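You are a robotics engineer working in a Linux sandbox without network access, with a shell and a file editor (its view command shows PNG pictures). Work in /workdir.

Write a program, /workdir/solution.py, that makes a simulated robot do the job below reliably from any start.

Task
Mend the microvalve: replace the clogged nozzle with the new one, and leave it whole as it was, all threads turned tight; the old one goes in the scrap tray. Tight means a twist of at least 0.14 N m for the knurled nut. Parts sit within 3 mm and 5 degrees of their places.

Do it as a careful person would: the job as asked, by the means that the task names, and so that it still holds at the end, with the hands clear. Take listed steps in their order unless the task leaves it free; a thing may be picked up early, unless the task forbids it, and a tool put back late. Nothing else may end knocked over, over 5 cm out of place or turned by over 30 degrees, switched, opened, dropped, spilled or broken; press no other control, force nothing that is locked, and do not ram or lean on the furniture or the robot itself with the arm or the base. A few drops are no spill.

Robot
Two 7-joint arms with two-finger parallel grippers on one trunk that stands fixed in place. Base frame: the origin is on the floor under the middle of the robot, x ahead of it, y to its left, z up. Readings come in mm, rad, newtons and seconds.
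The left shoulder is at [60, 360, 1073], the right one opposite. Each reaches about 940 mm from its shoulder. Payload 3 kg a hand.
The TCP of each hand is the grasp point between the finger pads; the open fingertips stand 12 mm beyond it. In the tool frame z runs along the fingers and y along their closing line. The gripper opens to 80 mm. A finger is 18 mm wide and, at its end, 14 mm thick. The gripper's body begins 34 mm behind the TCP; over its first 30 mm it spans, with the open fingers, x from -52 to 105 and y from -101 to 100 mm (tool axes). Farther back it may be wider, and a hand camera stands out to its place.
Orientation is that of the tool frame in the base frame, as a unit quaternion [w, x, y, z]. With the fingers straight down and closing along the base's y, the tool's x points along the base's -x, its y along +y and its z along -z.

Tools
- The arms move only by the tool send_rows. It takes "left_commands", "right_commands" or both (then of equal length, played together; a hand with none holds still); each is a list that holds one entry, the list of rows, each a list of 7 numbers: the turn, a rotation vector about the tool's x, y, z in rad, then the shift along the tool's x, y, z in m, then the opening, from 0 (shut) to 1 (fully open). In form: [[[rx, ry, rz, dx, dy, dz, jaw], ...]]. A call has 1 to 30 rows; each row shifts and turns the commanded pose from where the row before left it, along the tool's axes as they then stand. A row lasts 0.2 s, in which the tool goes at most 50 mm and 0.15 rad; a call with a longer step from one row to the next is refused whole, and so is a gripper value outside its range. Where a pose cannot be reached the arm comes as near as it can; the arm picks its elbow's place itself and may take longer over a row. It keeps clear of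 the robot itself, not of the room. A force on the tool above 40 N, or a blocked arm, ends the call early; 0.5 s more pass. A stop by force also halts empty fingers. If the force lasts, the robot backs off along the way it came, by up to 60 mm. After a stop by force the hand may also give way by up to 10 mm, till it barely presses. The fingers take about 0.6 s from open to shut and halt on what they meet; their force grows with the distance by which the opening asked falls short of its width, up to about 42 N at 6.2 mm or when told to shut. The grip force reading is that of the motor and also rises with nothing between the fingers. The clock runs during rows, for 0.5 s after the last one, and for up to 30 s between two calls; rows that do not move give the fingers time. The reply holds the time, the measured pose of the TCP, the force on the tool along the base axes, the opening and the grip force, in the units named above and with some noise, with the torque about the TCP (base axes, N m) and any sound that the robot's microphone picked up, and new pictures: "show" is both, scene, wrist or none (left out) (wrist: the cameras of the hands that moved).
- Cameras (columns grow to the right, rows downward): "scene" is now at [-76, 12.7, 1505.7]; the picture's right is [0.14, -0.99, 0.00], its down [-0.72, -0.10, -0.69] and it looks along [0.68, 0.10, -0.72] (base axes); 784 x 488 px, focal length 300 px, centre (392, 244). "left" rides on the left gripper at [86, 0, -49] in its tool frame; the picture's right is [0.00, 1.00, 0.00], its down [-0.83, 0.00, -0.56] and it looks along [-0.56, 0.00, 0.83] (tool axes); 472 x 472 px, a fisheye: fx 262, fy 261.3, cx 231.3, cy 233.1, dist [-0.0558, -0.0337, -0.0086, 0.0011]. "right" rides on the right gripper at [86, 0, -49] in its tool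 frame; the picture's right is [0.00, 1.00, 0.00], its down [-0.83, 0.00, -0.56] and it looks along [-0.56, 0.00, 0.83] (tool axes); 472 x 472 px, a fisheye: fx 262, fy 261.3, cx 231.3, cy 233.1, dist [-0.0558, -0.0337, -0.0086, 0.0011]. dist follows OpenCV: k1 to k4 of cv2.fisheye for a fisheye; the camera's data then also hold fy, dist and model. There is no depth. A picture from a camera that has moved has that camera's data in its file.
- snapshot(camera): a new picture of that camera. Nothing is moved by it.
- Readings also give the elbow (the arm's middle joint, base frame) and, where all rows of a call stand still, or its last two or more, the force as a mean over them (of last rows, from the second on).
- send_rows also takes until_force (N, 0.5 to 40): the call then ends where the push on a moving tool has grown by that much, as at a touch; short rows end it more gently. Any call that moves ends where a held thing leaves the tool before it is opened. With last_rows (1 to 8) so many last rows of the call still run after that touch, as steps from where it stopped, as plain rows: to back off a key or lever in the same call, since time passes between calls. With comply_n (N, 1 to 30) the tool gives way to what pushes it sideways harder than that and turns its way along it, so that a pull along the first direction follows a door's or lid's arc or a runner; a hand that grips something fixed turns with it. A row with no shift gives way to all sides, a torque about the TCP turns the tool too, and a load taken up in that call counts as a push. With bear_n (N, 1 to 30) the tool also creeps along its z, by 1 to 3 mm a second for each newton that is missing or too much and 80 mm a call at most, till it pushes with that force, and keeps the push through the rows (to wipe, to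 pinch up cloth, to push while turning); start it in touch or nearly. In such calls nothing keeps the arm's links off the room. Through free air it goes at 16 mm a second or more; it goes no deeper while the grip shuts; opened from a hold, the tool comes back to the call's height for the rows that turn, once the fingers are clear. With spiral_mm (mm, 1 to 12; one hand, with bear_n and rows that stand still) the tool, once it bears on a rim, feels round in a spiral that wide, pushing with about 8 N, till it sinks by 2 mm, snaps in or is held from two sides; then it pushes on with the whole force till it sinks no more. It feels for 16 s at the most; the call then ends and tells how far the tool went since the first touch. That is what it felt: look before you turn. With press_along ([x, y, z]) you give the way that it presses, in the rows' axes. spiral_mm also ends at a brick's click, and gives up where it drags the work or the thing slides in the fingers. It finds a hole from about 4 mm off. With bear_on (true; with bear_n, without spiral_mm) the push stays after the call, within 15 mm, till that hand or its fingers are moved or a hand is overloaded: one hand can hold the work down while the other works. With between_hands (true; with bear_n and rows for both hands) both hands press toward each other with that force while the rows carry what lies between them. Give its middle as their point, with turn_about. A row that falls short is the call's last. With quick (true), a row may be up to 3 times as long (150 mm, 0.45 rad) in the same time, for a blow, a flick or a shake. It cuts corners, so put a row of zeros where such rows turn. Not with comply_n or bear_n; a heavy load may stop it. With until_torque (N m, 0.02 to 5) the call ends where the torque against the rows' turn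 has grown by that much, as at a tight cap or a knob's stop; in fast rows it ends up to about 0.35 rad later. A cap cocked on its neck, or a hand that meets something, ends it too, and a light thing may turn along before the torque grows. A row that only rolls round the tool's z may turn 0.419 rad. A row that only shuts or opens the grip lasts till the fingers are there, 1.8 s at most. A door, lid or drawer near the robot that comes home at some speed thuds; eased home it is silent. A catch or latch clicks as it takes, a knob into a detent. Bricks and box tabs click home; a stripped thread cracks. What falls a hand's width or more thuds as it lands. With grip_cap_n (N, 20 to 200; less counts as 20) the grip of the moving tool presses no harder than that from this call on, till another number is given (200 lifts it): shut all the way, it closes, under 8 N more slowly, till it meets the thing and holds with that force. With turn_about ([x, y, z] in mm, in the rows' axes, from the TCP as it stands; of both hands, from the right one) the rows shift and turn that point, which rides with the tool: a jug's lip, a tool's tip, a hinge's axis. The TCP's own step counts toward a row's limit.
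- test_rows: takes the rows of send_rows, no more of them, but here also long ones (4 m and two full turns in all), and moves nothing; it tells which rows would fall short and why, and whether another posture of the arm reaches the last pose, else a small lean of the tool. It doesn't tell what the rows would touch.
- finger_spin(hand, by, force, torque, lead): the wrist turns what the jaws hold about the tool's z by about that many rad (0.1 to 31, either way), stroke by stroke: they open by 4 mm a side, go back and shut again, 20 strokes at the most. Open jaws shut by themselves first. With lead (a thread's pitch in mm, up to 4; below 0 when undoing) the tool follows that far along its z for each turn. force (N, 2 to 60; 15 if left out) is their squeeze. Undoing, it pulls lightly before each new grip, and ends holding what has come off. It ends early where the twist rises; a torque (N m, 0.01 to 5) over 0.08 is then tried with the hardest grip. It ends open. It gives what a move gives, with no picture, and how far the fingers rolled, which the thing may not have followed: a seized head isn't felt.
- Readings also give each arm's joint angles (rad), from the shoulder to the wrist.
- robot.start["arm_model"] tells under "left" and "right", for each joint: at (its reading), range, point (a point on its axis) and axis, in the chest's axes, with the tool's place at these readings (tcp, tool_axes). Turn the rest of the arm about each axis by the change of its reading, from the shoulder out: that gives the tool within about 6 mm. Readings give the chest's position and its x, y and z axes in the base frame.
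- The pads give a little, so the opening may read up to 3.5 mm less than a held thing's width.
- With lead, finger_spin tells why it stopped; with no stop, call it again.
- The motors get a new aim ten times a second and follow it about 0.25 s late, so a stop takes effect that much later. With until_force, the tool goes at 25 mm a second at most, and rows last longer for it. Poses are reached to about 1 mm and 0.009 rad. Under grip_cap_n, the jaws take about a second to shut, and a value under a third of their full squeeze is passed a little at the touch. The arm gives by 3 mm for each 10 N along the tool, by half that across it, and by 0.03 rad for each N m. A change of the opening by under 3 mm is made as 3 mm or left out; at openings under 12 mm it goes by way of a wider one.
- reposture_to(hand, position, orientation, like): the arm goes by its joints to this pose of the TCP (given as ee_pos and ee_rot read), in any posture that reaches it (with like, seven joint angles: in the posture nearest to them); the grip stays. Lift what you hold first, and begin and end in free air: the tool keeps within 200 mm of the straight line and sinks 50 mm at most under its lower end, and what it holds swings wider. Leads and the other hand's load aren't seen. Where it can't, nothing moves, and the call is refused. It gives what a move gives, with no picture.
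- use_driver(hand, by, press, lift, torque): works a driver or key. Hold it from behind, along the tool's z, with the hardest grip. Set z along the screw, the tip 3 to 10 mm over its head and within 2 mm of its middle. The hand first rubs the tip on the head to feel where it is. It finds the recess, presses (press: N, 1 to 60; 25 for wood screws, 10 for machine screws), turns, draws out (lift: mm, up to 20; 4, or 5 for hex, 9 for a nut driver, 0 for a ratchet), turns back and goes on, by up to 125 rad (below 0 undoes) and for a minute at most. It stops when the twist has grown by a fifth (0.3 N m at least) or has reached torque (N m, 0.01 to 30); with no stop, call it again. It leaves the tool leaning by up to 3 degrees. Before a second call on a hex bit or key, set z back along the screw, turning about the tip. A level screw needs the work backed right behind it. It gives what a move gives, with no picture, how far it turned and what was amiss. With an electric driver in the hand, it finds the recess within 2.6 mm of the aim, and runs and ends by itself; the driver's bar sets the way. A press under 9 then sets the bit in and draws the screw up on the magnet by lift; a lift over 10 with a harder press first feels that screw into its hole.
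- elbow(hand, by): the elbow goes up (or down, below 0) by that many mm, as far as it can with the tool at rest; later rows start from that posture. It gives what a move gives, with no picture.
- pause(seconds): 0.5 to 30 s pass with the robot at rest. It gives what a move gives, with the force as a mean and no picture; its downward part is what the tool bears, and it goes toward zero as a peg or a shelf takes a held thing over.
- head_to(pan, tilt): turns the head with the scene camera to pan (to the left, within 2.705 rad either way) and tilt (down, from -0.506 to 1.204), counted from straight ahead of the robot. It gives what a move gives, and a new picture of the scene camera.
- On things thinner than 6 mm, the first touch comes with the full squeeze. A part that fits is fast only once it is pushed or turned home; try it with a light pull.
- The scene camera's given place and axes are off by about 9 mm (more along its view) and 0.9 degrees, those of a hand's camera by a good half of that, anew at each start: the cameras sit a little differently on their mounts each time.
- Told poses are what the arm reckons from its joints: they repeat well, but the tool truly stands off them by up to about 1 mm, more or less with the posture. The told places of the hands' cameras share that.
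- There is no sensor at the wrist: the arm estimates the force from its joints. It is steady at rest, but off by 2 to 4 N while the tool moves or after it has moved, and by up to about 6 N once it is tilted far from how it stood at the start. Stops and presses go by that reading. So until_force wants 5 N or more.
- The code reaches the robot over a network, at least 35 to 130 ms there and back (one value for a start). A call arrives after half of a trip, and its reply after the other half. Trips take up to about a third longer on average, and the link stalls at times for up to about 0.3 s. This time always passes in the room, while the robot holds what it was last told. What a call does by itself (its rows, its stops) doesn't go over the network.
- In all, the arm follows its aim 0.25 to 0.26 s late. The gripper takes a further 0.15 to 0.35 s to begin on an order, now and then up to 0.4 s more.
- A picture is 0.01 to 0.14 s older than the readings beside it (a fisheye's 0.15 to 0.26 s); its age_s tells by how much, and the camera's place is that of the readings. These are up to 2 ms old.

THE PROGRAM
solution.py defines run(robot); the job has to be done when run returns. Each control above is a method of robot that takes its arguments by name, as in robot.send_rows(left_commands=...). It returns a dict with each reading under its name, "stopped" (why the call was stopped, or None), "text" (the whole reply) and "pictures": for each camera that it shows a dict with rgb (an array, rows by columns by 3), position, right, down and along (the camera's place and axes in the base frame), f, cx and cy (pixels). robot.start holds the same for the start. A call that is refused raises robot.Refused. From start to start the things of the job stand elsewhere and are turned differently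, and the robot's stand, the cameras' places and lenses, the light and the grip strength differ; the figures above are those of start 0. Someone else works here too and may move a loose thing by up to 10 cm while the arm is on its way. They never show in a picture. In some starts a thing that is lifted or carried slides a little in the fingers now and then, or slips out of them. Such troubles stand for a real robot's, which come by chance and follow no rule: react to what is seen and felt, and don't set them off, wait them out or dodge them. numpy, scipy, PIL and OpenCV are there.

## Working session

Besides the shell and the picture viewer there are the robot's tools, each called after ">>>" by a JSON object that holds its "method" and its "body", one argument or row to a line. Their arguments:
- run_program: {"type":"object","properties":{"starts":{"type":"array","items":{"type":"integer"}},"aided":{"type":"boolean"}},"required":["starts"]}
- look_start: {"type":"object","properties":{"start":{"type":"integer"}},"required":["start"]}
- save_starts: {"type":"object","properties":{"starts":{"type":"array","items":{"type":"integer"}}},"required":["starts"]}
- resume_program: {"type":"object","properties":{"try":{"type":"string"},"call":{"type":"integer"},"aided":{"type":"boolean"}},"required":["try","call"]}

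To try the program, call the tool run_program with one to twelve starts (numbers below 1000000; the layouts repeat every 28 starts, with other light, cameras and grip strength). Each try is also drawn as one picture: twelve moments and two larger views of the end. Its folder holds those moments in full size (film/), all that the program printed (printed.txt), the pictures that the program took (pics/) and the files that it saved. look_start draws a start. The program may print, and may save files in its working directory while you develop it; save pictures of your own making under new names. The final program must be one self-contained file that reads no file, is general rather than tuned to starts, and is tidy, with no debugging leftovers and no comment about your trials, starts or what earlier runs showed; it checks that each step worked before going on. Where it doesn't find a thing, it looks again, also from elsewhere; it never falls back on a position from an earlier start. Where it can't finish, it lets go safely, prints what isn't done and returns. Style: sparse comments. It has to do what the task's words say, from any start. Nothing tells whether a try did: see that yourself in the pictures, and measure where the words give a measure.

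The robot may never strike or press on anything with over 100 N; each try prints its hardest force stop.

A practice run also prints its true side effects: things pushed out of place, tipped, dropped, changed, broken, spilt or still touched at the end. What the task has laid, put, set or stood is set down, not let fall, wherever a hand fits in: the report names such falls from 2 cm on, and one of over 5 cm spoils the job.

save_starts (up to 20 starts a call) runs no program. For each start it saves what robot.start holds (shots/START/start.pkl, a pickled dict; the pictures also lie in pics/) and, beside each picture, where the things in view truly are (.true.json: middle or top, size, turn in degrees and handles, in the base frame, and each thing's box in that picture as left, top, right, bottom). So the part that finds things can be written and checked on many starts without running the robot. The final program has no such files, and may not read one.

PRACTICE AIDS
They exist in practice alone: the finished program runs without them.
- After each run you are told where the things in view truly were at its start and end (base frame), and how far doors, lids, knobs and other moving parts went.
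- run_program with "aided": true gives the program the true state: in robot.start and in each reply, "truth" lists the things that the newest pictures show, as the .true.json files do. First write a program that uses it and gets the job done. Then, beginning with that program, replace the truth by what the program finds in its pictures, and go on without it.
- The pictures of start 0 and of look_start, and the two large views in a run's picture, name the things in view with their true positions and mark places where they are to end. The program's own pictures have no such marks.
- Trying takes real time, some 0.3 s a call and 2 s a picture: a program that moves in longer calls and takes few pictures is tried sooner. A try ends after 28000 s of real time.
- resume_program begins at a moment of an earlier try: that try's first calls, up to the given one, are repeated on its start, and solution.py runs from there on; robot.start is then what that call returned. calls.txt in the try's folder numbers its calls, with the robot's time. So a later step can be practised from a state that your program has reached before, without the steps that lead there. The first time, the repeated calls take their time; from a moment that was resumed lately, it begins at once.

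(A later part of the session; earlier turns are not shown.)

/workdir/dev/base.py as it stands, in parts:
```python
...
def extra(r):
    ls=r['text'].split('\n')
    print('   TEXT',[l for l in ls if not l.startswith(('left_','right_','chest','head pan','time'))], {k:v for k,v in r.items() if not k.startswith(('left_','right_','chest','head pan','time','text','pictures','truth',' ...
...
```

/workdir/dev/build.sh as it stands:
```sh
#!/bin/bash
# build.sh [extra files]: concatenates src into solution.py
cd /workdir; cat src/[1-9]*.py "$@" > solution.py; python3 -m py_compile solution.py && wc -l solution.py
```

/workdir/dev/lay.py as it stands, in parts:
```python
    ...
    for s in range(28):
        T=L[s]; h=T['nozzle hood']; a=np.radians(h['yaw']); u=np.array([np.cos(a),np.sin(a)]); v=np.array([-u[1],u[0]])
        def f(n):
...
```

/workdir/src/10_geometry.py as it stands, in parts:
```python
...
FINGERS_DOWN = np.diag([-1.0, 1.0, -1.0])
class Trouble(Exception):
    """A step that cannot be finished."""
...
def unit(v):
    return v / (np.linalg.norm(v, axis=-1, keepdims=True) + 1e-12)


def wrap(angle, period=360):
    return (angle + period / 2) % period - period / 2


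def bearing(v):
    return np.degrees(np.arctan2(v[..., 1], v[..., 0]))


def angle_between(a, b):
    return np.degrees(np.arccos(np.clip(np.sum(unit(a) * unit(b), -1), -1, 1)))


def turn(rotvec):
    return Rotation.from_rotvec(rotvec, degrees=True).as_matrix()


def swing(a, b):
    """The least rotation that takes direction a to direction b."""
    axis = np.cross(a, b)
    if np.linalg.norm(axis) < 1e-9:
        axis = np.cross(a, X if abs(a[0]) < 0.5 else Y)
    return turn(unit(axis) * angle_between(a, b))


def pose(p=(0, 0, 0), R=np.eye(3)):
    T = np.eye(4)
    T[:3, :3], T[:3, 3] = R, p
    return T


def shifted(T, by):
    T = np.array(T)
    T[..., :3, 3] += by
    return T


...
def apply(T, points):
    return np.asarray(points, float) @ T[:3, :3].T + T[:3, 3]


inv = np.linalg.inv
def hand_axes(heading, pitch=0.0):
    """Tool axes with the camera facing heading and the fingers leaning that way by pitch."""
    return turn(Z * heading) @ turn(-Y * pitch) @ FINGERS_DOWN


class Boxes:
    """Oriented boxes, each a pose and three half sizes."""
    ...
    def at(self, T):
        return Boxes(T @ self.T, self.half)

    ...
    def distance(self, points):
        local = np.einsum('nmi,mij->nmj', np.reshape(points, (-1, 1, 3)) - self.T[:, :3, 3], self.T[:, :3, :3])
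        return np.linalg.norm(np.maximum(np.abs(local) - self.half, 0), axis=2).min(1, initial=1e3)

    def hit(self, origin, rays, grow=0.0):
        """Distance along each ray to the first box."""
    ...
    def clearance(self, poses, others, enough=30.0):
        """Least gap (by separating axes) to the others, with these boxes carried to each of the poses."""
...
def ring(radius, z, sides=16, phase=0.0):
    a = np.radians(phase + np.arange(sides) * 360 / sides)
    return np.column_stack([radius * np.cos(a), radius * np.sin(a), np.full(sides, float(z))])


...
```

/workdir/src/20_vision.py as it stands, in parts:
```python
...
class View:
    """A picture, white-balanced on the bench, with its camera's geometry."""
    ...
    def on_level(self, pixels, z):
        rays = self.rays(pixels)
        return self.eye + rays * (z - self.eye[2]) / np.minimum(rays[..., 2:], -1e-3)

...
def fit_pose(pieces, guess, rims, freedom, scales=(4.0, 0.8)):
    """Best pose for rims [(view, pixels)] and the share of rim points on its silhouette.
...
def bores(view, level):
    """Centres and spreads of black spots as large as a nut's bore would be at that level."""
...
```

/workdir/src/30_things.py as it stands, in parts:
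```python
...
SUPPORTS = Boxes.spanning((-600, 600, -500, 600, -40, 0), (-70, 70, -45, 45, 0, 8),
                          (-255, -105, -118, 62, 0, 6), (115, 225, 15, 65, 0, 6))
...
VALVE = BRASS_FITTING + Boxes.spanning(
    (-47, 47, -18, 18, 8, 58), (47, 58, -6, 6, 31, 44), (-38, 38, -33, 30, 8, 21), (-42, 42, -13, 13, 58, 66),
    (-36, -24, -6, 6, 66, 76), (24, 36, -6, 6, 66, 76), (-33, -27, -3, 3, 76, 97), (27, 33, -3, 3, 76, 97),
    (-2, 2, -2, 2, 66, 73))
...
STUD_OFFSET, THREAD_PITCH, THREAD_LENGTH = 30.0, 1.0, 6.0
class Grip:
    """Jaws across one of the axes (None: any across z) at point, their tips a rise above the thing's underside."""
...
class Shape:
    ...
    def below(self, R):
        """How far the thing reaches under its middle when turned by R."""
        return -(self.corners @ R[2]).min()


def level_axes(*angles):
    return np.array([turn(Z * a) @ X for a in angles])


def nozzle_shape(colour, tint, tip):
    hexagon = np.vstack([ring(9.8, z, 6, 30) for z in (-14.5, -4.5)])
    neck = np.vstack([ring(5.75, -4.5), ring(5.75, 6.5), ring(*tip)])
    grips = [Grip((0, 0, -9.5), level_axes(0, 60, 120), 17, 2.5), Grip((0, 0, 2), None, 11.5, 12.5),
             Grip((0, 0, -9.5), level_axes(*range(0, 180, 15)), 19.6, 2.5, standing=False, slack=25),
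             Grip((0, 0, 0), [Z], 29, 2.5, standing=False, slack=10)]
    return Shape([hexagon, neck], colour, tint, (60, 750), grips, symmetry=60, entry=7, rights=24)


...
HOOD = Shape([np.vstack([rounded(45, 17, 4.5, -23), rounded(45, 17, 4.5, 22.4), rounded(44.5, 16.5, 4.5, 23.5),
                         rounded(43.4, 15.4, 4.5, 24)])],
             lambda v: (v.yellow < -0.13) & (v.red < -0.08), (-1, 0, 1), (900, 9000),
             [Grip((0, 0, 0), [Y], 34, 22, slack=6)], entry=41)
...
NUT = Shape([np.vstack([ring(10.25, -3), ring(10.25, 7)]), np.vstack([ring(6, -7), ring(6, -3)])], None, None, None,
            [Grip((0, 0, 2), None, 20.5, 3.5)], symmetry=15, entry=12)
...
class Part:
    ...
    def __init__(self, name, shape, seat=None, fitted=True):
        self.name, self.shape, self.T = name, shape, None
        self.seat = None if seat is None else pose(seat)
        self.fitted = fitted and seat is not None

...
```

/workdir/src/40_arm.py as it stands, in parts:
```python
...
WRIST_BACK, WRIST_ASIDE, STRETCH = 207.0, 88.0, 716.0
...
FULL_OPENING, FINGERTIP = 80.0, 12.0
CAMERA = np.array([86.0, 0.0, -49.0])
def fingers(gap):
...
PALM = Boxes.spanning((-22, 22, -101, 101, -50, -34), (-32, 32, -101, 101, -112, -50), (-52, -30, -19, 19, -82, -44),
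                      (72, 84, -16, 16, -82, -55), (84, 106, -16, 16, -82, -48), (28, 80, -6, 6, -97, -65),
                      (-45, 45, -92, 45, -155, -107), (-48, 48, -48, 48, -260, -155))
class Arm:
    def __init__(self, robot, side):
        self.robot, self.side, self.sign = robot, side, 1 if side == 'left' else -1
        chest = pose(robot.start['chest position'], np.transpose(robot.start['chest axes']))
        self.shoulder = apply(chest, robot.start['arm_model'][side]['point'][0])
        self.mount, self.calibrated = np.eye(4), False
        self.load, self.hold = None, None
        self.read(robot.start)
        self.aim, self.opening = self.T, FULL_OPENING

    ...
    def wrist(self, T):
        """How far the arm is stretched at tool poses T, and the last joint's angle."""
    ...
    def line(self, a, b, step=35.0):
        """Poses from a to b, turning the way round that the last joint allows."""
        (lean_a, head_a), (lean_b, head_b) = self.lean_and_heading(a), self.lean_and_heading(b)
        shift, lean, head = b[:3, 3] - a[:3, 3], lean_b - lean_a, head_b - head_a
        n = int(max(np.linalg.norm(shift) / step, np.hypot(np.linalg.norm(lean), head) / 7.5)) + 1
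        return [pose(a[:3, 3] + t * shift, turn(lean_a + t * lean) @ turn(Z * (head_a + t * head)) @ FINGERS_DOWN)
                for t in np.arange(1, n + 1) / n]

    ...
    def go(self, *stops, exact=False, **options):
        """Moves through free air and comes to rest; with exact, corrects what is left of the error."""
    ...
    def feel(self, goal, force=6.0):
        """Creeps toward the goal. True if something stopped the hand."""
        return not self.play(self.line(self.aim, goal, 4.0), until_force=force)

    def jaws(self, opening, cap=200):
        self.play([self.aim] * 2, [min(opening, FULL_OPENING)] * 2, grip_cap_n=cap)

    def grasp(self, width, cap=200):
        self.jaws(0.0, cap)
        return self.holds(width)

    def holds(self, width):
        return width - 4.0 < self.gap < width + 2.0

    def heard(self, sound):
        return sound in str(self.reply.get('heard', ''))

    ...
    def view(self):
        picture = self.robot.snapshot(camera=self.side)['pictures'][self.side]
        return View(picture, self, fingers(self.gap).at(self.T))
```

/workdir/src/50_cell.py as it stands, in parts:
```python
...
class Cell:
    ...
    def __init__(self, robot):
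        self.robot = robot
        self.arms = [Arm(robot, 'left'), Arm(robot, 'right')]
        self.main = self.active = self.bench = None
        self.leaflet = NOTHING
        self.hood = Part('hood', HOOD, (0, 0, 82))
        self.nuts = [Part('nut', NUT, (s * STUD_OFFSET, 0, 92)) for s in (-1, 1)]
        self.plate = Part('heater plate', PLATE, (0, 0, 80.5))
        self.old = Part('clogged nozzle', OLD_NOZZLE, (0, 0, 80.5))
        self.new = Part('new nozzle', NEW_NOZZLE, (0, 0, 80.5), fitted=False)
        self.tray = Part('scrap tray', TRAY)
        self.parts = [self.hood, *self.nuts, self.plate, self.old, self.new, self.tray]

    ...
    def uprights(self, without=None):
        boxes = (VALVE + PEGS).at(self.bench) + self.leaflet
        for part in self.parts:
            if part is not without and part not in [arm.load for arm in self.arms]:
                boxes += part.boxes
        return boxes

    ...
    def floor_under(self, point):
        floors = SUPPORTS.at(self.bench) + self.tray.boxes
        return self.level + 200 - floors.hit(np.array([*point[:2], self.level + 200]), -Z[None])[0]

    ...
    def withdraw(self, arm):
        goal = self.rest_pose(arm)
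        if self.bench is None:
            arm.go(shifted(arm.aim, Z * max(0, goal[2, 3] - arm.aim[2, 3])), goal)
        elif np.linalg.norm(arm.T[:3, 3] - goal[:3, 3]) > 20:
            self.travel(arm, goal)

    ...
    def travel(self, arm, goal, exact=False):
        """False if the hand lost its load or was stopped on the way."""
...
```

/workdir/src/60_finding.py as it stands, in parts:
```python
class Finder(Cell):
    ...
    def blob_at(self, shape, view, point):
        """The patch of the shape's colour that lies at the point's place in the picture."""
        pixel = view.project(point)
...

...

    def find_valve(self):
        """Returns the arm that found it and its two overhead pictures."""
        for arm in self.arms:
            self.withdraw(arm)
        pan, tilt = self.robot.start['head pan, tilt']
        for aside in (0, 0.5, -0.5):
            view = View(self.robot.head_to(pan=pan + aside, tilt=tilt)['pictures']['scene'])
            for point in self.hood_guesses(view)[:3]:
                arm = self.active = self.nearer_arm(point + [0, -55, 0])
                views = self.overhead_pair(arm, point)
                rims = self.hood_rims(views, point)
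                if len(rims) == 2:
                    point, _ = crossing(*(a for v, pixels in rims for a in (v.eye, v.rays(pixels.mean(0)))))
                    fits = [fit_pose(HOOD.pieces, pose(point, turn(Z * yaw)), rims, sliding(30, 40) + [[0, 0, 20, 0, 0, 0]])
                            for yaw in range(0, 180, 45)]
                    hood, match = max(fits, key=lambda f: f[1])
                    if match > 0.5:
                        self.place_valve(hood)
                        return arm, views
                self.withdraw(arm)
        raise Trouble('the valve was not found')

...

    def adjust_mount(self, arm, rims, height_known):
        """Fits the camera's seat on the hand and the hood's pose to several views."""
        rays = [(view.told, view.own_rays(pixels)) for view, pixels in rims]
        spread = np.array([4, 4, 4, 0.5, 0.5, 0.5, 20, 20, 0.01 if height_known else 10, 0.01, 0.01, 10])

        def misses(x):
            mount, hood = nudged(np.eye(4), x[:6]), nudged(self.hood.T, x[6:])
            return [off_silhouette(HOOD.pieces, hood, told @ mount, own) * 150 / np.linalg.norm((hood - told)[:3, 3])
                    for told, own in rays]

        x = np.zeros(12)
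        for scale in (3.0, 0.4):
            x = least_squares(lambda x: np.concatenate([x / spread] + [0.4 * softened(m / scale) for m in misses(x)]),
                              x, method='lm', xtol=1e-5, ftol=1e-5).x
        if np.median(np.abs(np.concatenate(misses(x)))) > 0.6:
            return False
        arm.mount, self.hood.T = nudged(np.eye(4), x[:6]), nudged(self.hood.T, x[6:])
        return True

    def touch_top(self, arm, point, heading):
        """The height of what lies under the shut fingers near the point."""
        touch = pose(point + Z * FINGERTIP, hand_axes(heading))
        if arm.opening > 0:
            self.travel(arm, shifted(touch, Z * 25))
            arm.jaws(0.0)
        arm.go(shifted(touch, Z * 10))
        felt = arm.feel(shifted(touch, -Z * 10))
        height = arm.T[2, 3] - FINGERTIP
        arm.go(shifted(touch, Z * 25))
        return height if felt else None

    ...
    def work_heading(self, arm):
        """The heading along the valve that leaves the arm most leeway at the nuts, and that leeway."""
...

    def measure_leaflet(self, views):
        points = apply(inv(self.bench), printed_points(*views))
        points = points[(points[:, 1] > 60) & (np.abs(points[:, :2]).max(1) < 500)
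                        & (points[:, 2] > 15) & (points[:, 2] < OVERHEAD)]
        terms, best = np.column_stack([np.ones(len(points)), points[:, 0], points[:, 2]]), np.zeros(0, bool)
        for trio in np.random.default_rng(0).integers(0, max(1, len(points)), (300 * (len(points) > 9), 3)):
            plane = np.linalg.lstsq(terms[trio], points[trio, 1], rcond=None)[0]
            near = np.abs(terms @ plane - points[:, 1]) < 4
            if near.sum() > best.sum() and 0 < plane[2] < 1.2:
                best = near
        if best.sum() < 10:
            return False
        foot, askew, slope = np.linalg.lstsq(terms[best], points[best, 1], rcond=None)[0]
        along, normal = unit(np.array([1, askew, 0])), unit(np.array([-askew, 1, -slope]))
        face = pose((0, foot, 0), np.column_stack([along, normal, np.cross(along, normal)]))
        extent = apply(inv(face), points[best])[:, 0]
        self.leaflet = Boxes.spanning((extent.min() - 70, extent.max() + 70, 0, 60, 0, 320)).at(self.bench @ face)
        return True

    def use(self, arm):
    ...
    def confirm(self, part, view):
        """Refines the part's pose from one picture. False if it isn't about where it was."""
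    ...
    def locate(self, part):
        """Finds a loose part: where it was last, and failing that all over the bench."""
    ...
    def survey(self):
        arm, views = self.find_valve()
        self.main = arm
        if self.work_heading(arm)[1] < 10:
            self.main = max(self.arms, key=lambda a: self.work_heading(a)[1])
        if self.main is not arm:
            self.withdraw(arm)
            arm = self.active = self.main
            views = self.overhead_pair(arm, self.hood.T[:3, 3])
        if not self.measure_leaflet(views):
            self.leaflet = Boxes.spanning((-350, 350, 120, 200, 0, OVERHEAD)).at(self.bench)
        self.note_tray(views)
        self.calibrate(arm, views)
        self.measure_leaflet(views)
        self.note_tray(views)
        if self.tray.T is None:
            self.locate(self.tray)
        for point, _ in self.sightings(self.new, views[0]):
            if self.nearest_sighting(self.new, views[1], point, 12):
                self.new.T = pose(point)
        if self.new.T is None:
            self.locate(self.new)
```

```bash
cd /workdir; cat > src/70_handling.py <<'E'


PITCHES = range(-45, 31, 5)


class Handler(Finder):
    """Picking up and setting down loose things."""

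    def stance(self, shape, hold):
        """The hand pitches at which a thing held so can be set down, with their costs."""
        options = []
        for pitch in PITCHES:
            R = hand_axes(0, pitch) @ hold[:3, :3]
            lean = angle_between(R[:, 2], Z)
            if lean <= shape.rights:
                options.append((lean + abs(pitch) / 4, pitch))
            elif abs(lean - 90) < 8:
                options.append((60 + abs(lean - 90) + abs(pitch) / 4, pitch))
        return sorted(options) or [(100, 0)]

    def grasps(self, part):
        """Ways to take the part as it lies: cost, tool pose, opening, grip and its pose in the shut jaws."""
        shape, R, middle = part.shape, part.T[:3, :3], part.T[:3, 3]
        under, options = middle[2] - shape.below(R), []
        for grip in (g for g in shape.grips if g.standing == part.standing):
            point = apply(part.T, grip.point)
            for heading in bearing(R[:, 0 if part.standing else 2]) + np.arange(0, 360, 10):
                across = turn(Z * heading) @ Y
                axes = [unit(across - R[:, 2] * (across @ R[:, 2]))] if grip.axes is None else grip.axes @ R.T
                axis = max([s * a for a in axes for s in (-1, 1)], key=lambda a: a @ across)
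                miss = angle_between(axis, across)
                if miss > grip.slack + 0.5:
                    continue
                settled = pose(point, swing(axis, across)) @ pose(middle - point, R)
                needed = 2 * np.abs((apply(part.T, shape.corners) - point) @ across).max()
                for pitch in PITCHES:
                    axes, s, c = hand_axes(heading, pitch), np.sin(np.radians(pitch)), np.cos(np.radians(pitch))
                    tool = pose(point - axes @ [pitch / 10, 0, 6], axes)
                    tool[2, 3] = under + grip.rise + FINGERTIP * c + 9 * abs(s)
                    hold = inv(tool) @ settled
                    cost = miss / 2 + abs(pitch) / 3 + 4 * shape.grips.index(grip)
                    if not self.ready(part, grip, hold):
                        cost += 20 + self.stance(shape, hold)[0][0]
                    options += [(cost + extra, tool, needed + spare, grip, hold) for spare, extra in ((14, 0), (7, 8))]
        return options

    def ready(self, part, grip, hold):
        return grip is part.shape.grips[0] and angle_between(hold[:3, 2], -Z) < 3

    def choose_grasp(self, part, failed):
        options, obstacles, best = self.grasps(part), self.obstacles(part), (np.inf, None, None)
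        tools = np.array([o[1] for o in options]).reshape(-1, 4, 4)
        for arm in self.arms:
            leeway = np.minimum(arm.leeway(tools), arm.leeway(shifted(tools, Z * HOVER)))
            costs = np.array([o[0] for o in options]) + 45 * (arm is not self.main) + np.maximum(0, 15 - leeway)
            costs += np.abs(arm.wrist(tools)[1] + 30) / 40
            for old in failed:
                costs += 25 * (np.abs(tools[:, :3, :3] - old[:3, :3]).max((1, 2)) < 0.2)
            for i in np.argsort(np.where(leeway > 0, costs, np.inf))[:np.sum(leeway > 0)]:
                if costs[i] >= best[0]:
                    break
                _, tool, opening, grip, hold = options[i]
                gaps = (PALM + fingers(opening)).clearance([shifted(tool, Z * z) for z in (0, 4, 12, 24, HOVER)], obstacles)
                cost = costs[i] + 9 * max(0, 6 - gaps[1:].min())
                if gaps.min() > 0.8 and cost < best[0]:
                    if arm is self.main and self.ready(part, grip, hold) and self.seat_pose(part, hold) is None:
                        continue
                    best = cost, arm, options[i][1:]
        if best[1] is None:
            raise Trouble(f'no hand can take hold of the {part.name} where it lies')
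        return best[1:]

    def seat_pose(self, part, hold, heading=None):
        """The tool pose that puts the part, held so, in its place on the valve."""
        arm, shape = self.main, part.shape
        if shape is NUT:
            R = hand_axes(self.work_heading(arm)[0] if heading is None else heading)
            return pose(apply(self.bench, part.seat[:3, 3]) - R @ hold[:3, 3], R)
        tools = np.array([self.bench @ part.seat @ pose(R=turn(Z * a)) @ inv(hold) for a in range(0, 360, shape.symmetry)])
        room = (PALM + fingers(shape.grips[0].width + 8)).clearance(shifted(tools, Z * 4), VALVE.at(self.bench))
        costs = np.where((arm.leeway(tools) > 0) & (room > 2), np.abs(arm.wrist(tools)[1] + 30), np.inf)
        return tools[costs.argmin()] if np.isfinite(costs.min()) else None

    def take(self, arm, part, tool, grip, hold):
        """From above the part: goes down and shuts the jaws on it."""
        arm.go(shifted(tool, Z * (part.T[2, 3] + part.shape.top + FINGERTIP + 5 - tool[2, 3])), exact=True)
        blocked = arm.feel(tool, 8) and arm.T[2, 3] > tool[2, 3] + 2
        opening = arm.opening
        if not blocked:
            arm.go(tool)
        if blocked or not arm.grasp(grip.width):
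            arm.jaws(opening)
            arm.go(shifted(tool, Z * HOVER))
            return False
        arm.load, arm.grip, arm.hold = part, grip, inv(arm.T) @ tool @ hold
        arm.hold[1, 3] = hold[1, 3]
        return True

    def carrying(self, arm):
        """Whether the load is still in the jaws; if not, it is taken to lie under them."""
        part = arm.load
        if part and not arm.holds(arm.grip.width):
            part.T = arm.T @ arm.hold
            part.T[2, 3] = self.level + part.shape.top
            part.lost, arm.load = True, None
        return arm.load is not None

    def pick_up(self, part):
        """Returns the arm that holds the part."""
        failed = []
        for _ in range(6):
            if part.lost or part.T is None:
                self.locate(part)
                part.lost = False
            arm, (tool, opening, grip, hold) = self.choose_grasp(part, failed)
            if not arm.calibrated:
                self.use(arm)
                part.lost = True
                continue
            self.use(arm).opening = opening
            planned = part.T
            if self.travel(arm, shifted(tool, Z * HOVER)) and self.in_place(part, arm):
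                tool = part.T @ inv(planned) @ tool
                if self.take(arm, part, tool, grip, hold):
                    arm.go(shifted(tool, Z * HOVER))
                    if self.carrying(arm):
                        return arm
                else:
                    failed.append(tool)
            part.lost = True
        raise Trouble(f'the {part.name} could not be picked up')

    def in_place(self, part, arm):
        """Checks the part's place from where the hand is, unless it is hidden from there."""
        eye, marks = apply(arm.T, CAMERA), part.T[:3, 3] + ring(6, 0, 6)
        hidden = self.uprights(part).hit(eye, unit(marks - eye)) < np.linalg.norm(marks - eye, axis=1) - 5
        return self.confirm(part, arm.view()) or hidden.any()

    def check_hold(self, arm):
        """Measures the load in the jaws. False if it has slid by much or is not seen."""
        if not self.carrying(arm):
            return False
        view, shape, expected = arm.view(), arm.load.shape, arm.T @ arm.hold
        x, y, z = arm.T[:3, :3].T
        if shape is NUT:
            bore = apply(expected, Z * 6)
            seen = [view.on_level(centre, bore[2]) for centre, _ in bores(view, bore[2])]
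            shift = min([point - bore for point in seen], key=np.linalg.norm, default=X * 99)
            if np.linalg.norm(shift) > 15:
                return False
            found = shifted(expected, x * (shift @ x))
        else:
            blob = self.blob_at(shape, view, expected[:3, 3])
            rim = None if blob is None else self.rim(shape, view, blob)
            if rim is None or len(rim[1]) < 12:
                return False
            freedom = [[*x * 2, 0, 0, 0], [*y * 0.5, 0, 0, 0], [*z, 0, 0, 0], [0, 0, 0, *y * 3]]
            found, match = fit_pose(shape.pieces, expected, [rim], freedom)
            if match < 0.45:
                return False
            found = shifted(found, -y * ((found - expected)[:3, 3] @ y))
        arm.hold = inv(arm.T) @ found
        return np.linalg.norm((found - expected)[:3, 3]) < 2.5 and angle_between(found[:3, 2], expected[:3, 2]) < 4

    def free_spots(self, arm, reachers):
        """Places on the bare bench for the arm's load, with costs; other hands must get there too."""
        shape = arm.load.shape
        spots = apply(self.bench, [(u, v, 0) for u in range(-270, 281, 25) for v in range(-190, 61, 25)])
        floors = Boxes(SUPPORTS.T[1:], SUPPORTS.half[1:]).at(self.bench)
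        room = (self.uprights(arm.load) + floors).distance(spots) - shape.radius
        costs = 1.5 * np.maximum(0, 45 - room) + np.linalg.norm(spots - self.bench[:3, 3], axis=1) / 12
        for other, apart in ((self.new, 100 + shape.radius * 1.5), (self.hood, 120)):
            if other is not arm.load and other.T is not None and not other.fitted:
                costs += np.maximum(0, apart - np.linalg.norm((spots - other.T[:3, 3])[:, :2], axis=1))
        costs += np.maximum(0, 140 - np.linalg.norm(spots - self.bench[:3, 3], axis=1))
        for other in reachers:
            stretch = other.wrist(np.array([pose(spot + Z * 15, FINGERS_DOWN) for spot in spots]))[0]
            costs += 2 * np.maximum(0, stretch - STRETCH + 40)
        keep = np.argsort(np.where(room > 8, costs, np.inf))[:40]
        return [(costs[i], spots[i]) for i in keep if room[i] > 8]

    def choose_placing(self, arm, spots):
        shape, options = arm.load.shape, []
        headings = bearing(self.bench[:3, 0]) + np.arange(0, 360, 15)
        for (stance, pitch), heading in itertools.product(self.stance(shape, arm.hold)[:7], headings):
            R = hand_axes(heading, pitch)
            offset = Z * shape.below(R @ arm.hold[:3, :3]) - R @ arm.hold[:3, 3]
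            options += [(stance + cost, pose(spot + offset, R)) for cost, spot in spots]
        if not options:
            return None
        costs, tools = map(np.array, zip(*options))
        leeway = np.minimum(arm.leeway(tools), arm.leeway(shifted(tools, Z * HOVER)))
        costs += np.maximum(0, 20 - leeway) + np.abs(arm.wrist(tools)[1] - arm.wrist(arm.aim)[1]) / 12
        order = np.argsort(np.where(leeway > 2, costs, np.inf))[:min(1500, np.sum(leeway > 2))]
        hand = PALM + fingers(arm.grip.width + 14)
        walls = hand.clearance(tools[order], self.uprights(arm.load) if arm.load is not self.old else self.uprights(arm.load), 16)
        floor = hand.clearance(tools[order], SUPPORTS.at(self.bench), 4)
        return order, costs, tools, walls, floor

    def let_go(self, arm, lift=HOVER):
        part = arm.load
        part.T, arm.load = arm.T @ arm.hold, None
        arm.jaws(arm.grip.width + (8 if part.fitted else 14))
        arm.go(shifted(arm.aim, Z * lift))

    def set_down(self, arm, tool):
        """Lowers the load till it touches and lets go. False if it was lost on the way."""
        part = arm.load
        arrived = self.travel(arm, shifted(tool, Z * 12))
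        if not self.carrying(arm):
            return False
        if not arrived:
            raise Trouble('the hand was stopped on its way')
        for force in (6, 9):
            if not arm.feel(shifted(tool, -Z * 8), force) or arm.T[2, 3] < tool[2, 3] + 3:
                break
        if not self.carrying(arm):
            return False
        self.let_go(arm)
        R = part.T[:3, :3]
        lean = angle_between(R[:, 2], Z)
        if lean < 35:
            R = swing(R[:, 2], Z) @ R
        part.T = pose([*part.T[:2, 3], self.floor_under(part.T[:3, 3]) + part.shape.below(R)], R)
        part.lost = lean > 8 or not self.in_place(part, arm)
        return True

    def put_aside(self, arm, reachers=None):
        tool = self.choose_placing(arm, self.free_spots(arm, reachers or [self.main]))
        if tool is None:
            raise Trouble(f'there is no room to set the {arm.load.name} down')
        return self.set_down(arm, tool)
E
python3 - <<'E'
s=open('/workdir/src/70_handling.py').read()
a=s.index("        walls = hand.clearance(tools[order], self.uprights(arm.load) if"); b=s.index("    def let_go")
s=s[:a]+"""        obstacles, tools = self.obstacles(arm.load), tools[order]
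        costs = costs[order] + 3 * (14 - hand.clearance(shifted(tools, Z * 6), self.uprights(arm.load), 14))
        costs[hand.clearance(tools, obstacles, 4) < 0.5] = np.inf
        return tools[costs.argmin()] if np.isfinite(costs).any() else None

"""+s[b:]
open('/workdir/src/70_handling.py','w').write(s)
s=open('/workdir/src/30_things.py').read()
s=s.replace("self.name, self.shape, self.T = name, shape, None","self.name, self.shape, self.T, self.lost = name, shape, None, False")
s=s.replace("Grip((0, 0, -9.5), level_axes(*range(0, 180, 15)), 19.6, 2.5, standing=False, slack=25)","Grip((0, 0, -9.5), None, 19.0, 2.5, standing=False, slack=25)")
open('/workdir/src/30_things.py','w').write(s)
s=open('/workdir/src/40_arm.py').read()
s=s.replace("self.load, self.hold = None, None","self.load = self.hold = self.grip = None")
open('/workdir/src/40_arm.py','w').write(s)
s=open('/workdir/src/60_finding.py').read()
s=s.replace("self.new.T = pose(point)\n","self.new.T, self.new.lost = pose(point), True\n")
open('/workdir/src/60_finding.py','w').write(s)
E
cat > src/80_job.py <<'E'


# ---------------------------------------------------------------- the job

SWEEP = 52.0
TIGHTENING_GRIP = 30.0


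class Job(Handler):
    def fitting_grasp(self, part, heading):
        """Tool pose and hold for the usual grip on a part that sits on the valve."""
        shape = part.shape
        tool = pose(part.T[:3, 3] + Z * (shape.grips[0].rise + FINGERTIP - shape.top), hand_axes(heading))
        return tool, inv(tool) @ part.T

    def take_off(self, part):
        """Lifts a part off the valve and leaves it in the main hand, unless it slips out."""
        arm, grip = self.use(self.main), part.shape.grips[0]
        heading = self.work_heading(arm)[0] + 30 * (part is self.old)
        for _ in range(4):
            tool, hold = self.fitting_grasp(part, heading)
            arm.opening = grip.width + 12
            self.travel(arm, shifted(tool, Z * HOVER))
            if not self.take(arm, part, tool, grip, hold):
                continue
            arm.play(arm.line(arm.aim, shifted(tool, Z * (part.shape.entry + 10)), 5))
            if not arm.reply['stopped'] and arm.holds(grip.width):
                part.fitted = False
                return
            seat, slipped = part.T, not arm.holds(grip.width)
            self.let_go(arm)
            part.T = seat
            if slipped and not self.confirm(part, arm.view()):
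                part.fitted, part.lost = False, True
                return
        raise Trouble(f'the {part.name} does not come off')

    def park(self, arm):
        if arm.load:
            self.check_hold(arm)
        if arm.load:
            self.put_aside(arm)

    def stroke(self, arm, point, way, cap):
        """Opens, swings back, grips and turns the nut; way 1 undoes it. Ends holding."""
        middle, wide = self.work_heading(arm)[0], NUT.grips[0].width + 6.5
        start, end = middle - way * SWEEP, middle + way * SWEEP
        now = middle + wrap(bearing(-arm.aim[:3, 0]) - middle)
        back = [pose(arm.aim[:3, 3], hand_axes(h)) for h in np.linspace(now, start, 2 + int(abs(now - start) / 21.5))[1:]]
        back += [pose(point, hand_axes(start))] * 2
        forth = [pose(point, hand_axes(h)) for h in np.linspace(start, end, 6)]
        forth += [shifted(forth[-1], Z * way * THREAD_PITCH * 2 * SWEEP / 360)] * 2
        done = arm.play([arm.aim] + back + forth, [wide] * (1 + len(back)) + [0.0] * len(forth), grip_cap_n=cap)
        if done:
            error, across = (arm.T - arm.aim)[:3, 3], arm.T[:3, 1]
            arm.aim = shifted(arm.aim, 0.4 * (error - across * (error @ across)))
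        return done and arm.holds(NUT.grips[0].width)

    def spin(self, arm, nut, way, height, count, cap):
        """Strokes from that height over the nut's seat; returns the height reached."""
        seat, misses = self.fitting_grasp(nut, 0)[0][:3, 3], 0
        while count > 0:
            if self.stroke(arm, seat + Z * height, way, cap):
                height = float(np.clip(height + way * THREAD_PITCH * 2 * SWEEP / 360, 0, THREAD_LENGTH))
                count -= 1
            else:
                misses += 1
                if misses > 2:
                    raise Trouble('the fingers cannot turn the nut')
        return height

    def reach_nut(self, arm, nut, height):
        tool = self.fitting_grasp(nut, self.work_heading(arm)[0])[0]
        arm.opening = NUT.grips[0].width + 10
        self.travel(arm, shifted(tool, Z * 25))
        arm.go(shifted(tool, Z * (height + 15)), exact=True)
        if arm.feel(shifted(tool, Z * height), 8) and arm.T[2, 3] > tool[2, 3] + height + 3:
            raise Trouble('the fingers do not get round the nut')

    def unscrew(self, nut):
        arm = self.use(self.main)
        self.reach_nut(arm, nut, 0)
        height = self.spin(arm, nut, 1, 0, int(THREAD_LENGTH / THREAD_PITCH * 180 / SWEEP), 200)
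        for _ in range(10):
            height = self.spin(arm, nut, 1, height, 2, 200)
            tool = arm.aim
            hold = pose(Z * (NUT.grips[0].rise + FINGERTIP - NUT.top), FINGERS_DOWN)
            if not arm.feel(shifted(tool, Z * 5), 7) and arm.T[2, 3] > tool[2, 3] + 3.5:
                arm.load, arm.grip, arm.hold, nut.fitted = nut, NUT.grips[0], hold, False
                arm.go(shifted(tool, Z * 20))
                self.carrying(arm)
                return
            arm.go(tool)
        raise Trouble('a nut does not come off')

    def screw_on(self, nut):
        """Runs a nut that rests on its stud down, and turns on till the pads slip on the seated nut."""
        arm = self.main
        arm.load, nut.T = None, self.bench @ nut.seat
        height, count = THREAD_LENGTH, int(THREAD_LENGTH / THREAD_PITCH * 180 / SWEEP) + 2
        for _ in range(4):
            self.spin(arm, nut, -1, height, count, TIGHTENING_GRIP)
            arm.jaws(NUT.grips[0].width + 7)
            arm.go(shifted(arm.aim, Z * 25))
            top = self.touch_top(arm, nut.T[:3, 3] + Z * NUT.top, self.work_heading(arm)[0])
            if top is None:
                break
            height = float(np.clip(top - nut.T[2, 3] - NUT.top, 0, THREAD_LENGTH))
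            self.reach_nut(arm, nut, height)
            if height < 0.8:
                self.spin(arm, nut, -1, 0, 4, TIGHTENING_GRIP)
                arm.jaws(NUT.grips[0].width + 7)
                arm.go(shifted(arm.aim, Z * 25))
                return
            count = int(height / THREAD_PITCH * 180 / SWEEP) + 2
        raise Trouble('a nut does not run down its stud')

    def insert(self, arm):
        """Lowers the load into its place, feeling round for it if it lands on the rim."""
        shape = arm.load.shape
        tool = self.seat_pose(arm.load, arm.hold, bearing(-arm.aim[:3, 0]))
        if tool is None:
            return False
        home = {NUT: THREAD_LENGTH + 2.5, HOOD: 4.0}.get(shape, 2.5)
        arm.go(shifted(tool, Z * (shape.entry + 4)), exact=True)
        for attempt in range(4):
            arm.feel(pose([*arm.aim[:2, 3], tool[2, 3] - 3], tool[:3, :3]))
            if not self.carrying(arm):
                return False
            if arm.T[2, 3] < tool[2, 3] + home:
                return True
            if attempt < 3:
                arm.play([arm.aim] * 3, bear_n=8, spiral_mm=4)
        arm.go(shifted(arm.aim, Z * (shape.entry + 10)))
        return False

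    def put_on(self, part):
        """Fetches a part and brings it to its place on the valve; ends holding it there."""
        for _ in range(8):
            arm = self.pick_up(part)
            if arm is self.main and self.ready(part, arm.grip, arm.hold):
                above = shifted(self.seat_pose(part, arm.hold), Z * (part.shape.entry + 18))
                if self.travel(arm, above) and self.check_hold(arm) and self.insert(arm):
                    part.fitted = True
                    return
            if self.carrying(arm):
                self.put_aside(arm)
        raise Trouble(f'the {part.name} does not go into its place')

    def lay_in(self, part):
        for _ in range(3):
            self.put_on(part)
            self.let_go(self.main, 30)
            part.T = self.bench @ part.seat
            if self.confirm(part, self.main.view()):
                part.T = self.bench @ part.seat
                return
            part.fitted, part.lost = False, True
        raise Trouble(f'the {part.name} does not stay in its place')

    def snap_on_hood(self):
        arm = self.main
        self.put_on(self.hood)
        start = arm.aim
        for depth in (7, 10, 12.5):
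            arm.play(arm.line(arm.aim, shifted(start, -Z * depth), 1.5) + [shifted(start, -Z * depth)])
            if arm.heard('snap') or arm.reply['stopped']:
                break
        arm.play([start] * 2)
        self.let_go(arm)
        self.hood.T = self.bench @ self.hood.seat
        top = self.touch_top(arm, self.hood.T[:3, 3] + Z * HOOD.top, self.work_heading(arm)[0])
        if top is None or top > self.hood.T[2, 3] + HOOD.top + 0.9:
            raise Trouble('the hood has not snapped home')

    def in_tray(self):
        local = np.abs(apply(inv(self.tray.T), self.old.T[:3, 3]))
        return local[0] < 50 and local[1] < 40 and local[2] < 15

    def scrap(self):
        """Takes the clogged nozzle to the tray, by way of the bench if it has to change hands."""
        for _ in range(6):
            arm = self.main if self.main.load else self.pick_up(self.old)
            for _ in range(3):
                spots = [(np.hypot(x, y) / 4, apply(self.tray.T, (x, y, -7))) for x in (-25, 0, 25) for y in (-15, 0, 15)]
                tool = self.choose_placing(arm, spots)
                if tool is None:
                    self.put_aside(arm, self.arms)
                    break
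                self.travel(arm, shifted(tool, Z * 75))
                if not self.carrying(arm):
                    break
                if self.confirm(self.tray, arm.view()):
                    if self.set_down(arm, tool) and self.in_tray():
                        return
                    break
                self.locate(self.tray)
        raise Trouble('the clogged nozzle is not in the scrap tray')

    def steps(self):
        yield 'find the things', self.survey
        yield 'take the hood off', lambda: (self.take_off(self.hood), self.park(self.main))
        for nut in self.nuts:
            yield 'take a nut off', lambda nut=nut: (self.unscrew(nut), self.park(self.main))
        yield 'take the heater plate off', lambda: (self.take_off(self.plate), self.park(self.main))
        yield 'scrap the clogged nozzle', lambda: (self.take_off(self.old), self.scrap())
        yield 'seat the new nozzle', lambda: self.lay_in(self.new)
        yield 'put the heater plate back', lambda: self.lay_in(self.plate)
        for nut in self.nuts[::-1]:
            yield 'screw a nut on tight', lambda nut=nut: (self.put_on(nut), self.screw_on(nut))
        yield 'snap the hood on', self.snap_on_hood

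    def clear_hands(self):
        for arm in self.arms:
            if self.bench is not None and self.carrying(arm):
                self.put_aside(arm)
            self.withdraw(arm)


def run(robot):
    job = Job(robot)
    steps = list(job.steps())
    for done, (_, step) in enumerate(steps):
        try:
            step()
        except (Trouble, robot.Refused) as trouble:
            print(f'Stopped: {trouble}. Not done:', ', '.join(name for name, _ in steps[done:]))
            break
    job.clear_hands()
E
cat > dev/trace.py <<'E'


# ---- development tracing
import pickle, time, traceback, functools
np.set_printoptions(precision=1, suppress=True, linewidth=200)
DEV = dict(n=0, job=None, truth={}, log=open('trace.txt', 'w'), t=0, depth=0)
def say(*a):
    print('%5.0f' % DEV['t'], ' ' * DEV['depth'], *a, file=DEV['log'], flush=True)
def fmt(v):
    J = DEV['job']
    if isinstance(v, Part): return v.name
    if isinstance(v, Arm): return v.side[0].upper()
    if isinstance(v, View): return 'v%d' % getattr(v, 'n', -1)
    if isinstance(v, Grip): return 'grip%.0f' % v.width
    if isinstance(v, np.ndarray) and v.shape == (4, 4):
        T = inv(J.bench) @ v if J.bench is not None else v
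        if T[2, 2] < -0.5: return '<%s h%.0f p%.0f>' % (T[:3, 3], bearing(-T[:3, 0]), np.degrees(np.arcsin(-T[2, 0])))
        return '<%s y%.0f t%.0f@%.0f>' % (T[:3, 3], bearing(T[:3, 0]), angle_between(T[:3, 2], Z), bearing(T[:3, 2]))
    if isinstance(v, np.ndarray) and v.shape == (3,): return str(apply(inv(J.bench), v) if J.bench is not None else v)
    if isinstance(v, (list, tuple)): return '(' + ','.join(fmt(x) for x in v[:5]) + ')'
    if isinstance(v, (float, np.floating)): return '%.1f' % v
    return str(v)[:30]
TRUE = {'new nozzle': 'nozzle', 'hood': 'nozzle hood', 'nut': 'knurled nut'}
def versus(name, T):
    c = [t for t in DEV['truth'] if t['name'] == TRUE.get(name, name) and 'centre' in t]
    if T is None or not c: return ''
    t = min(c, key=lambda t: np.linalg.norm(T[:3, 3] - t['centre']))
    return ' err%s dyaw%.0f truetilt%d' % (T[:3, 3] - t['centre'], wrap(bearing(T[:3, 0]) - t['yaw'], 60), t['tilt'])
def traced(cls, name, extra=None, args=True):
    f = getattr(cls, name)
    @functools.wraps(f)
    def g(self, *a, **k):
        outer = extra == 'outer'
        if outer: say('>', name, *map(fmt, a)); DEV['depth'] += 1
        try: r = f(self, *a, **k)
        finally:
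            if outer: DEV['depth'] -= 1
        if not outer: say(name, *(map(fmt, a) if args else ()), '->', fmt(r), extra(self, a, r) if extra else '')
        return r
    setattr(cls, name, g)
def state(A): return '%s gap%.1f f%s %s %s' % (fmt(A.T), A.gap, A.force, (A.reply['stopped'] or '')[:50], A.reply.get('heard', ''))
_read = Arm.read
def read(self, reply):
    _read(self, reply); DEV['t'] = reply['time']
    if reply.get('heard'): say('HEARD', reply['heard'])
Arm.read = read
_play = Arm.play
def play(self, poses, openings=None, **k):
    r = _play(self, poses, openings, **k)
    if 'bear_n' in k: say('BEAR', state(self), [l for l in self.reply['text'].split('\n') if not l.startswith(('left_', 'right_', 'chest', 'head', 'time'))])
    elif not r and 'until_force' not in k: say('STOP', state(self), self.reply['stopped'])
    return r
Arm.play = play
def view(self):
    r = self.robot.snapshot(camera=self.side); DEV['truth'] = r.get('truth') or []
    v = View(r['pictures'][self.side], self, fingers(self.gap).at(self.T)); v.n = DEV['n'] = DEV['n'] + 1; J = DEV['job']
    pickle.dump(dict(v.lens, side=self.side, tool=self.T, gap=self.gap, mount=self.mount, truth=DEV['truth'], bench=J.bench, hold=self.hold,
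                     load=self.load and J.parts.index(self.load), parts=[p.T for p in J.parts], leaflet=(J.leaflet.T, J.leaflet.half)), open('v%03d.pkl' % v.n, 'wb'))
    return v
Arm.view = view
for n in 'take_off unscrew screw_on put_on scrap snap_on_hood put_aside pick_up locate calibrate clear_hands insert'.split(): traced(Job, n, 'outer')
traced(Arm, 'feel', lambda A, a, r: state(A)); traced(Arm, 'grasp', lambda A, a, r: state(A))
traced(Job, 'stroke', lambda J, a, r: '%s gap%.1f f%s tz%.2f' % (fmt(a[0].T), a[0].gap, a[0].force, a[0].torque[2]), False)
traced(Job, 'look', lambda J, a, r: fmt(a[0].T), False)
traced(Job, 'confirm', lambda J, a, r: fmt(a[0].T) + versus(a[0].name, a[0].T))
traced(Job, 'measure', lambda J, a, r: versus(a[0].name, r))
traced(Job, 'check_hold', lambda J, a, r: 'v%d hold %s tilt %.1f' % (DEV['n'], a[0].hold[:3, 3], np.degrees(np.arcsin(a[0].hold[0, 2]))) + (versus(a[0].load.name, a[0].T @ a[0].hold) if a[0].load else ' LOST'))
traced(Job, 'adjust_mount', lambda J, a, r: 'mount %s %s hood %s' % (a[0].mount[:3, 3], Rotation.from_matrix(a[0].mount[:3, :3]).as_rotvec(degrees=True).round(2).tolist(), J.hood.T[:3, 3]) + versus('hood', J.hood.T), False)
traced(Job, 'measure_leaflet', lambda J, a, r: '%s %s' % ([fmt(T) for T in J.leaflet.T], J.leaflet.half))
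traced(Job, 'touch_top'); traced(Job, 'choose_grasp', None, False); traced(Job, 'choose_placing', None, False); traced(Job, 'find_valve', lambda J, a, r: str(J.bench[:3, 3]) + versus('hood', J.hood.T))
_init = Job.__init__
def init(self, robot): DEV['job'] = self; _init(self, robot)
Job.__init__ = init
_run = run
def run(robot):
    t = time.time()
    try: _run(robot)
    except Exception:
        say(traceback.format_exc()); print(traceback.format_exc()[-700:])
    print('real %.0f s, %d pictures' % (time.time() - t, DEV['n']))
E
dev/build.sh dev/trace.py
```

```text
1518 solution.py
```

>>> {"method": "run_program", "body": {
  "starts": [13],
  "aided": true
}}

```text
start 13: the program ran to its end; ended at 1173 s after 395 calls; force stops 0; side effects: none; picture: runs/018_start13/film.png
truly, at the start (base frame, mm): nozzle middle [731.0, -88.0, 734.0], turned 126.0 degrees; nozzle hood middle [660.0, 9.0, 802.0], turned -45.0 degrees; scrap top [609.0, -156.0, 724.0], turned -30.0 degrees; scrap tray middle [609.0, -156.0, 731.0], turned -30.0 degrees; leaflet middle [796.0, 195.0, 853.0], turned -45.0 degrees
truly, at the end (base frame, mm): nozzle hood middle [660.0, 9.0, 802.0], turned -46.0 degrees; clogged nozzle middle [611.0, -157.0, 738.0], turned -60.0 degrees; scrap top [609.0, -156.0, 724.0], turned -30.0 degrees
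truly, parts that move: door lever turns from 0 (shut) to 40 (open) degrees: -0 at the start, -0 to -0 on the way, -0 at the end
real 965 s, 33 pictures
```

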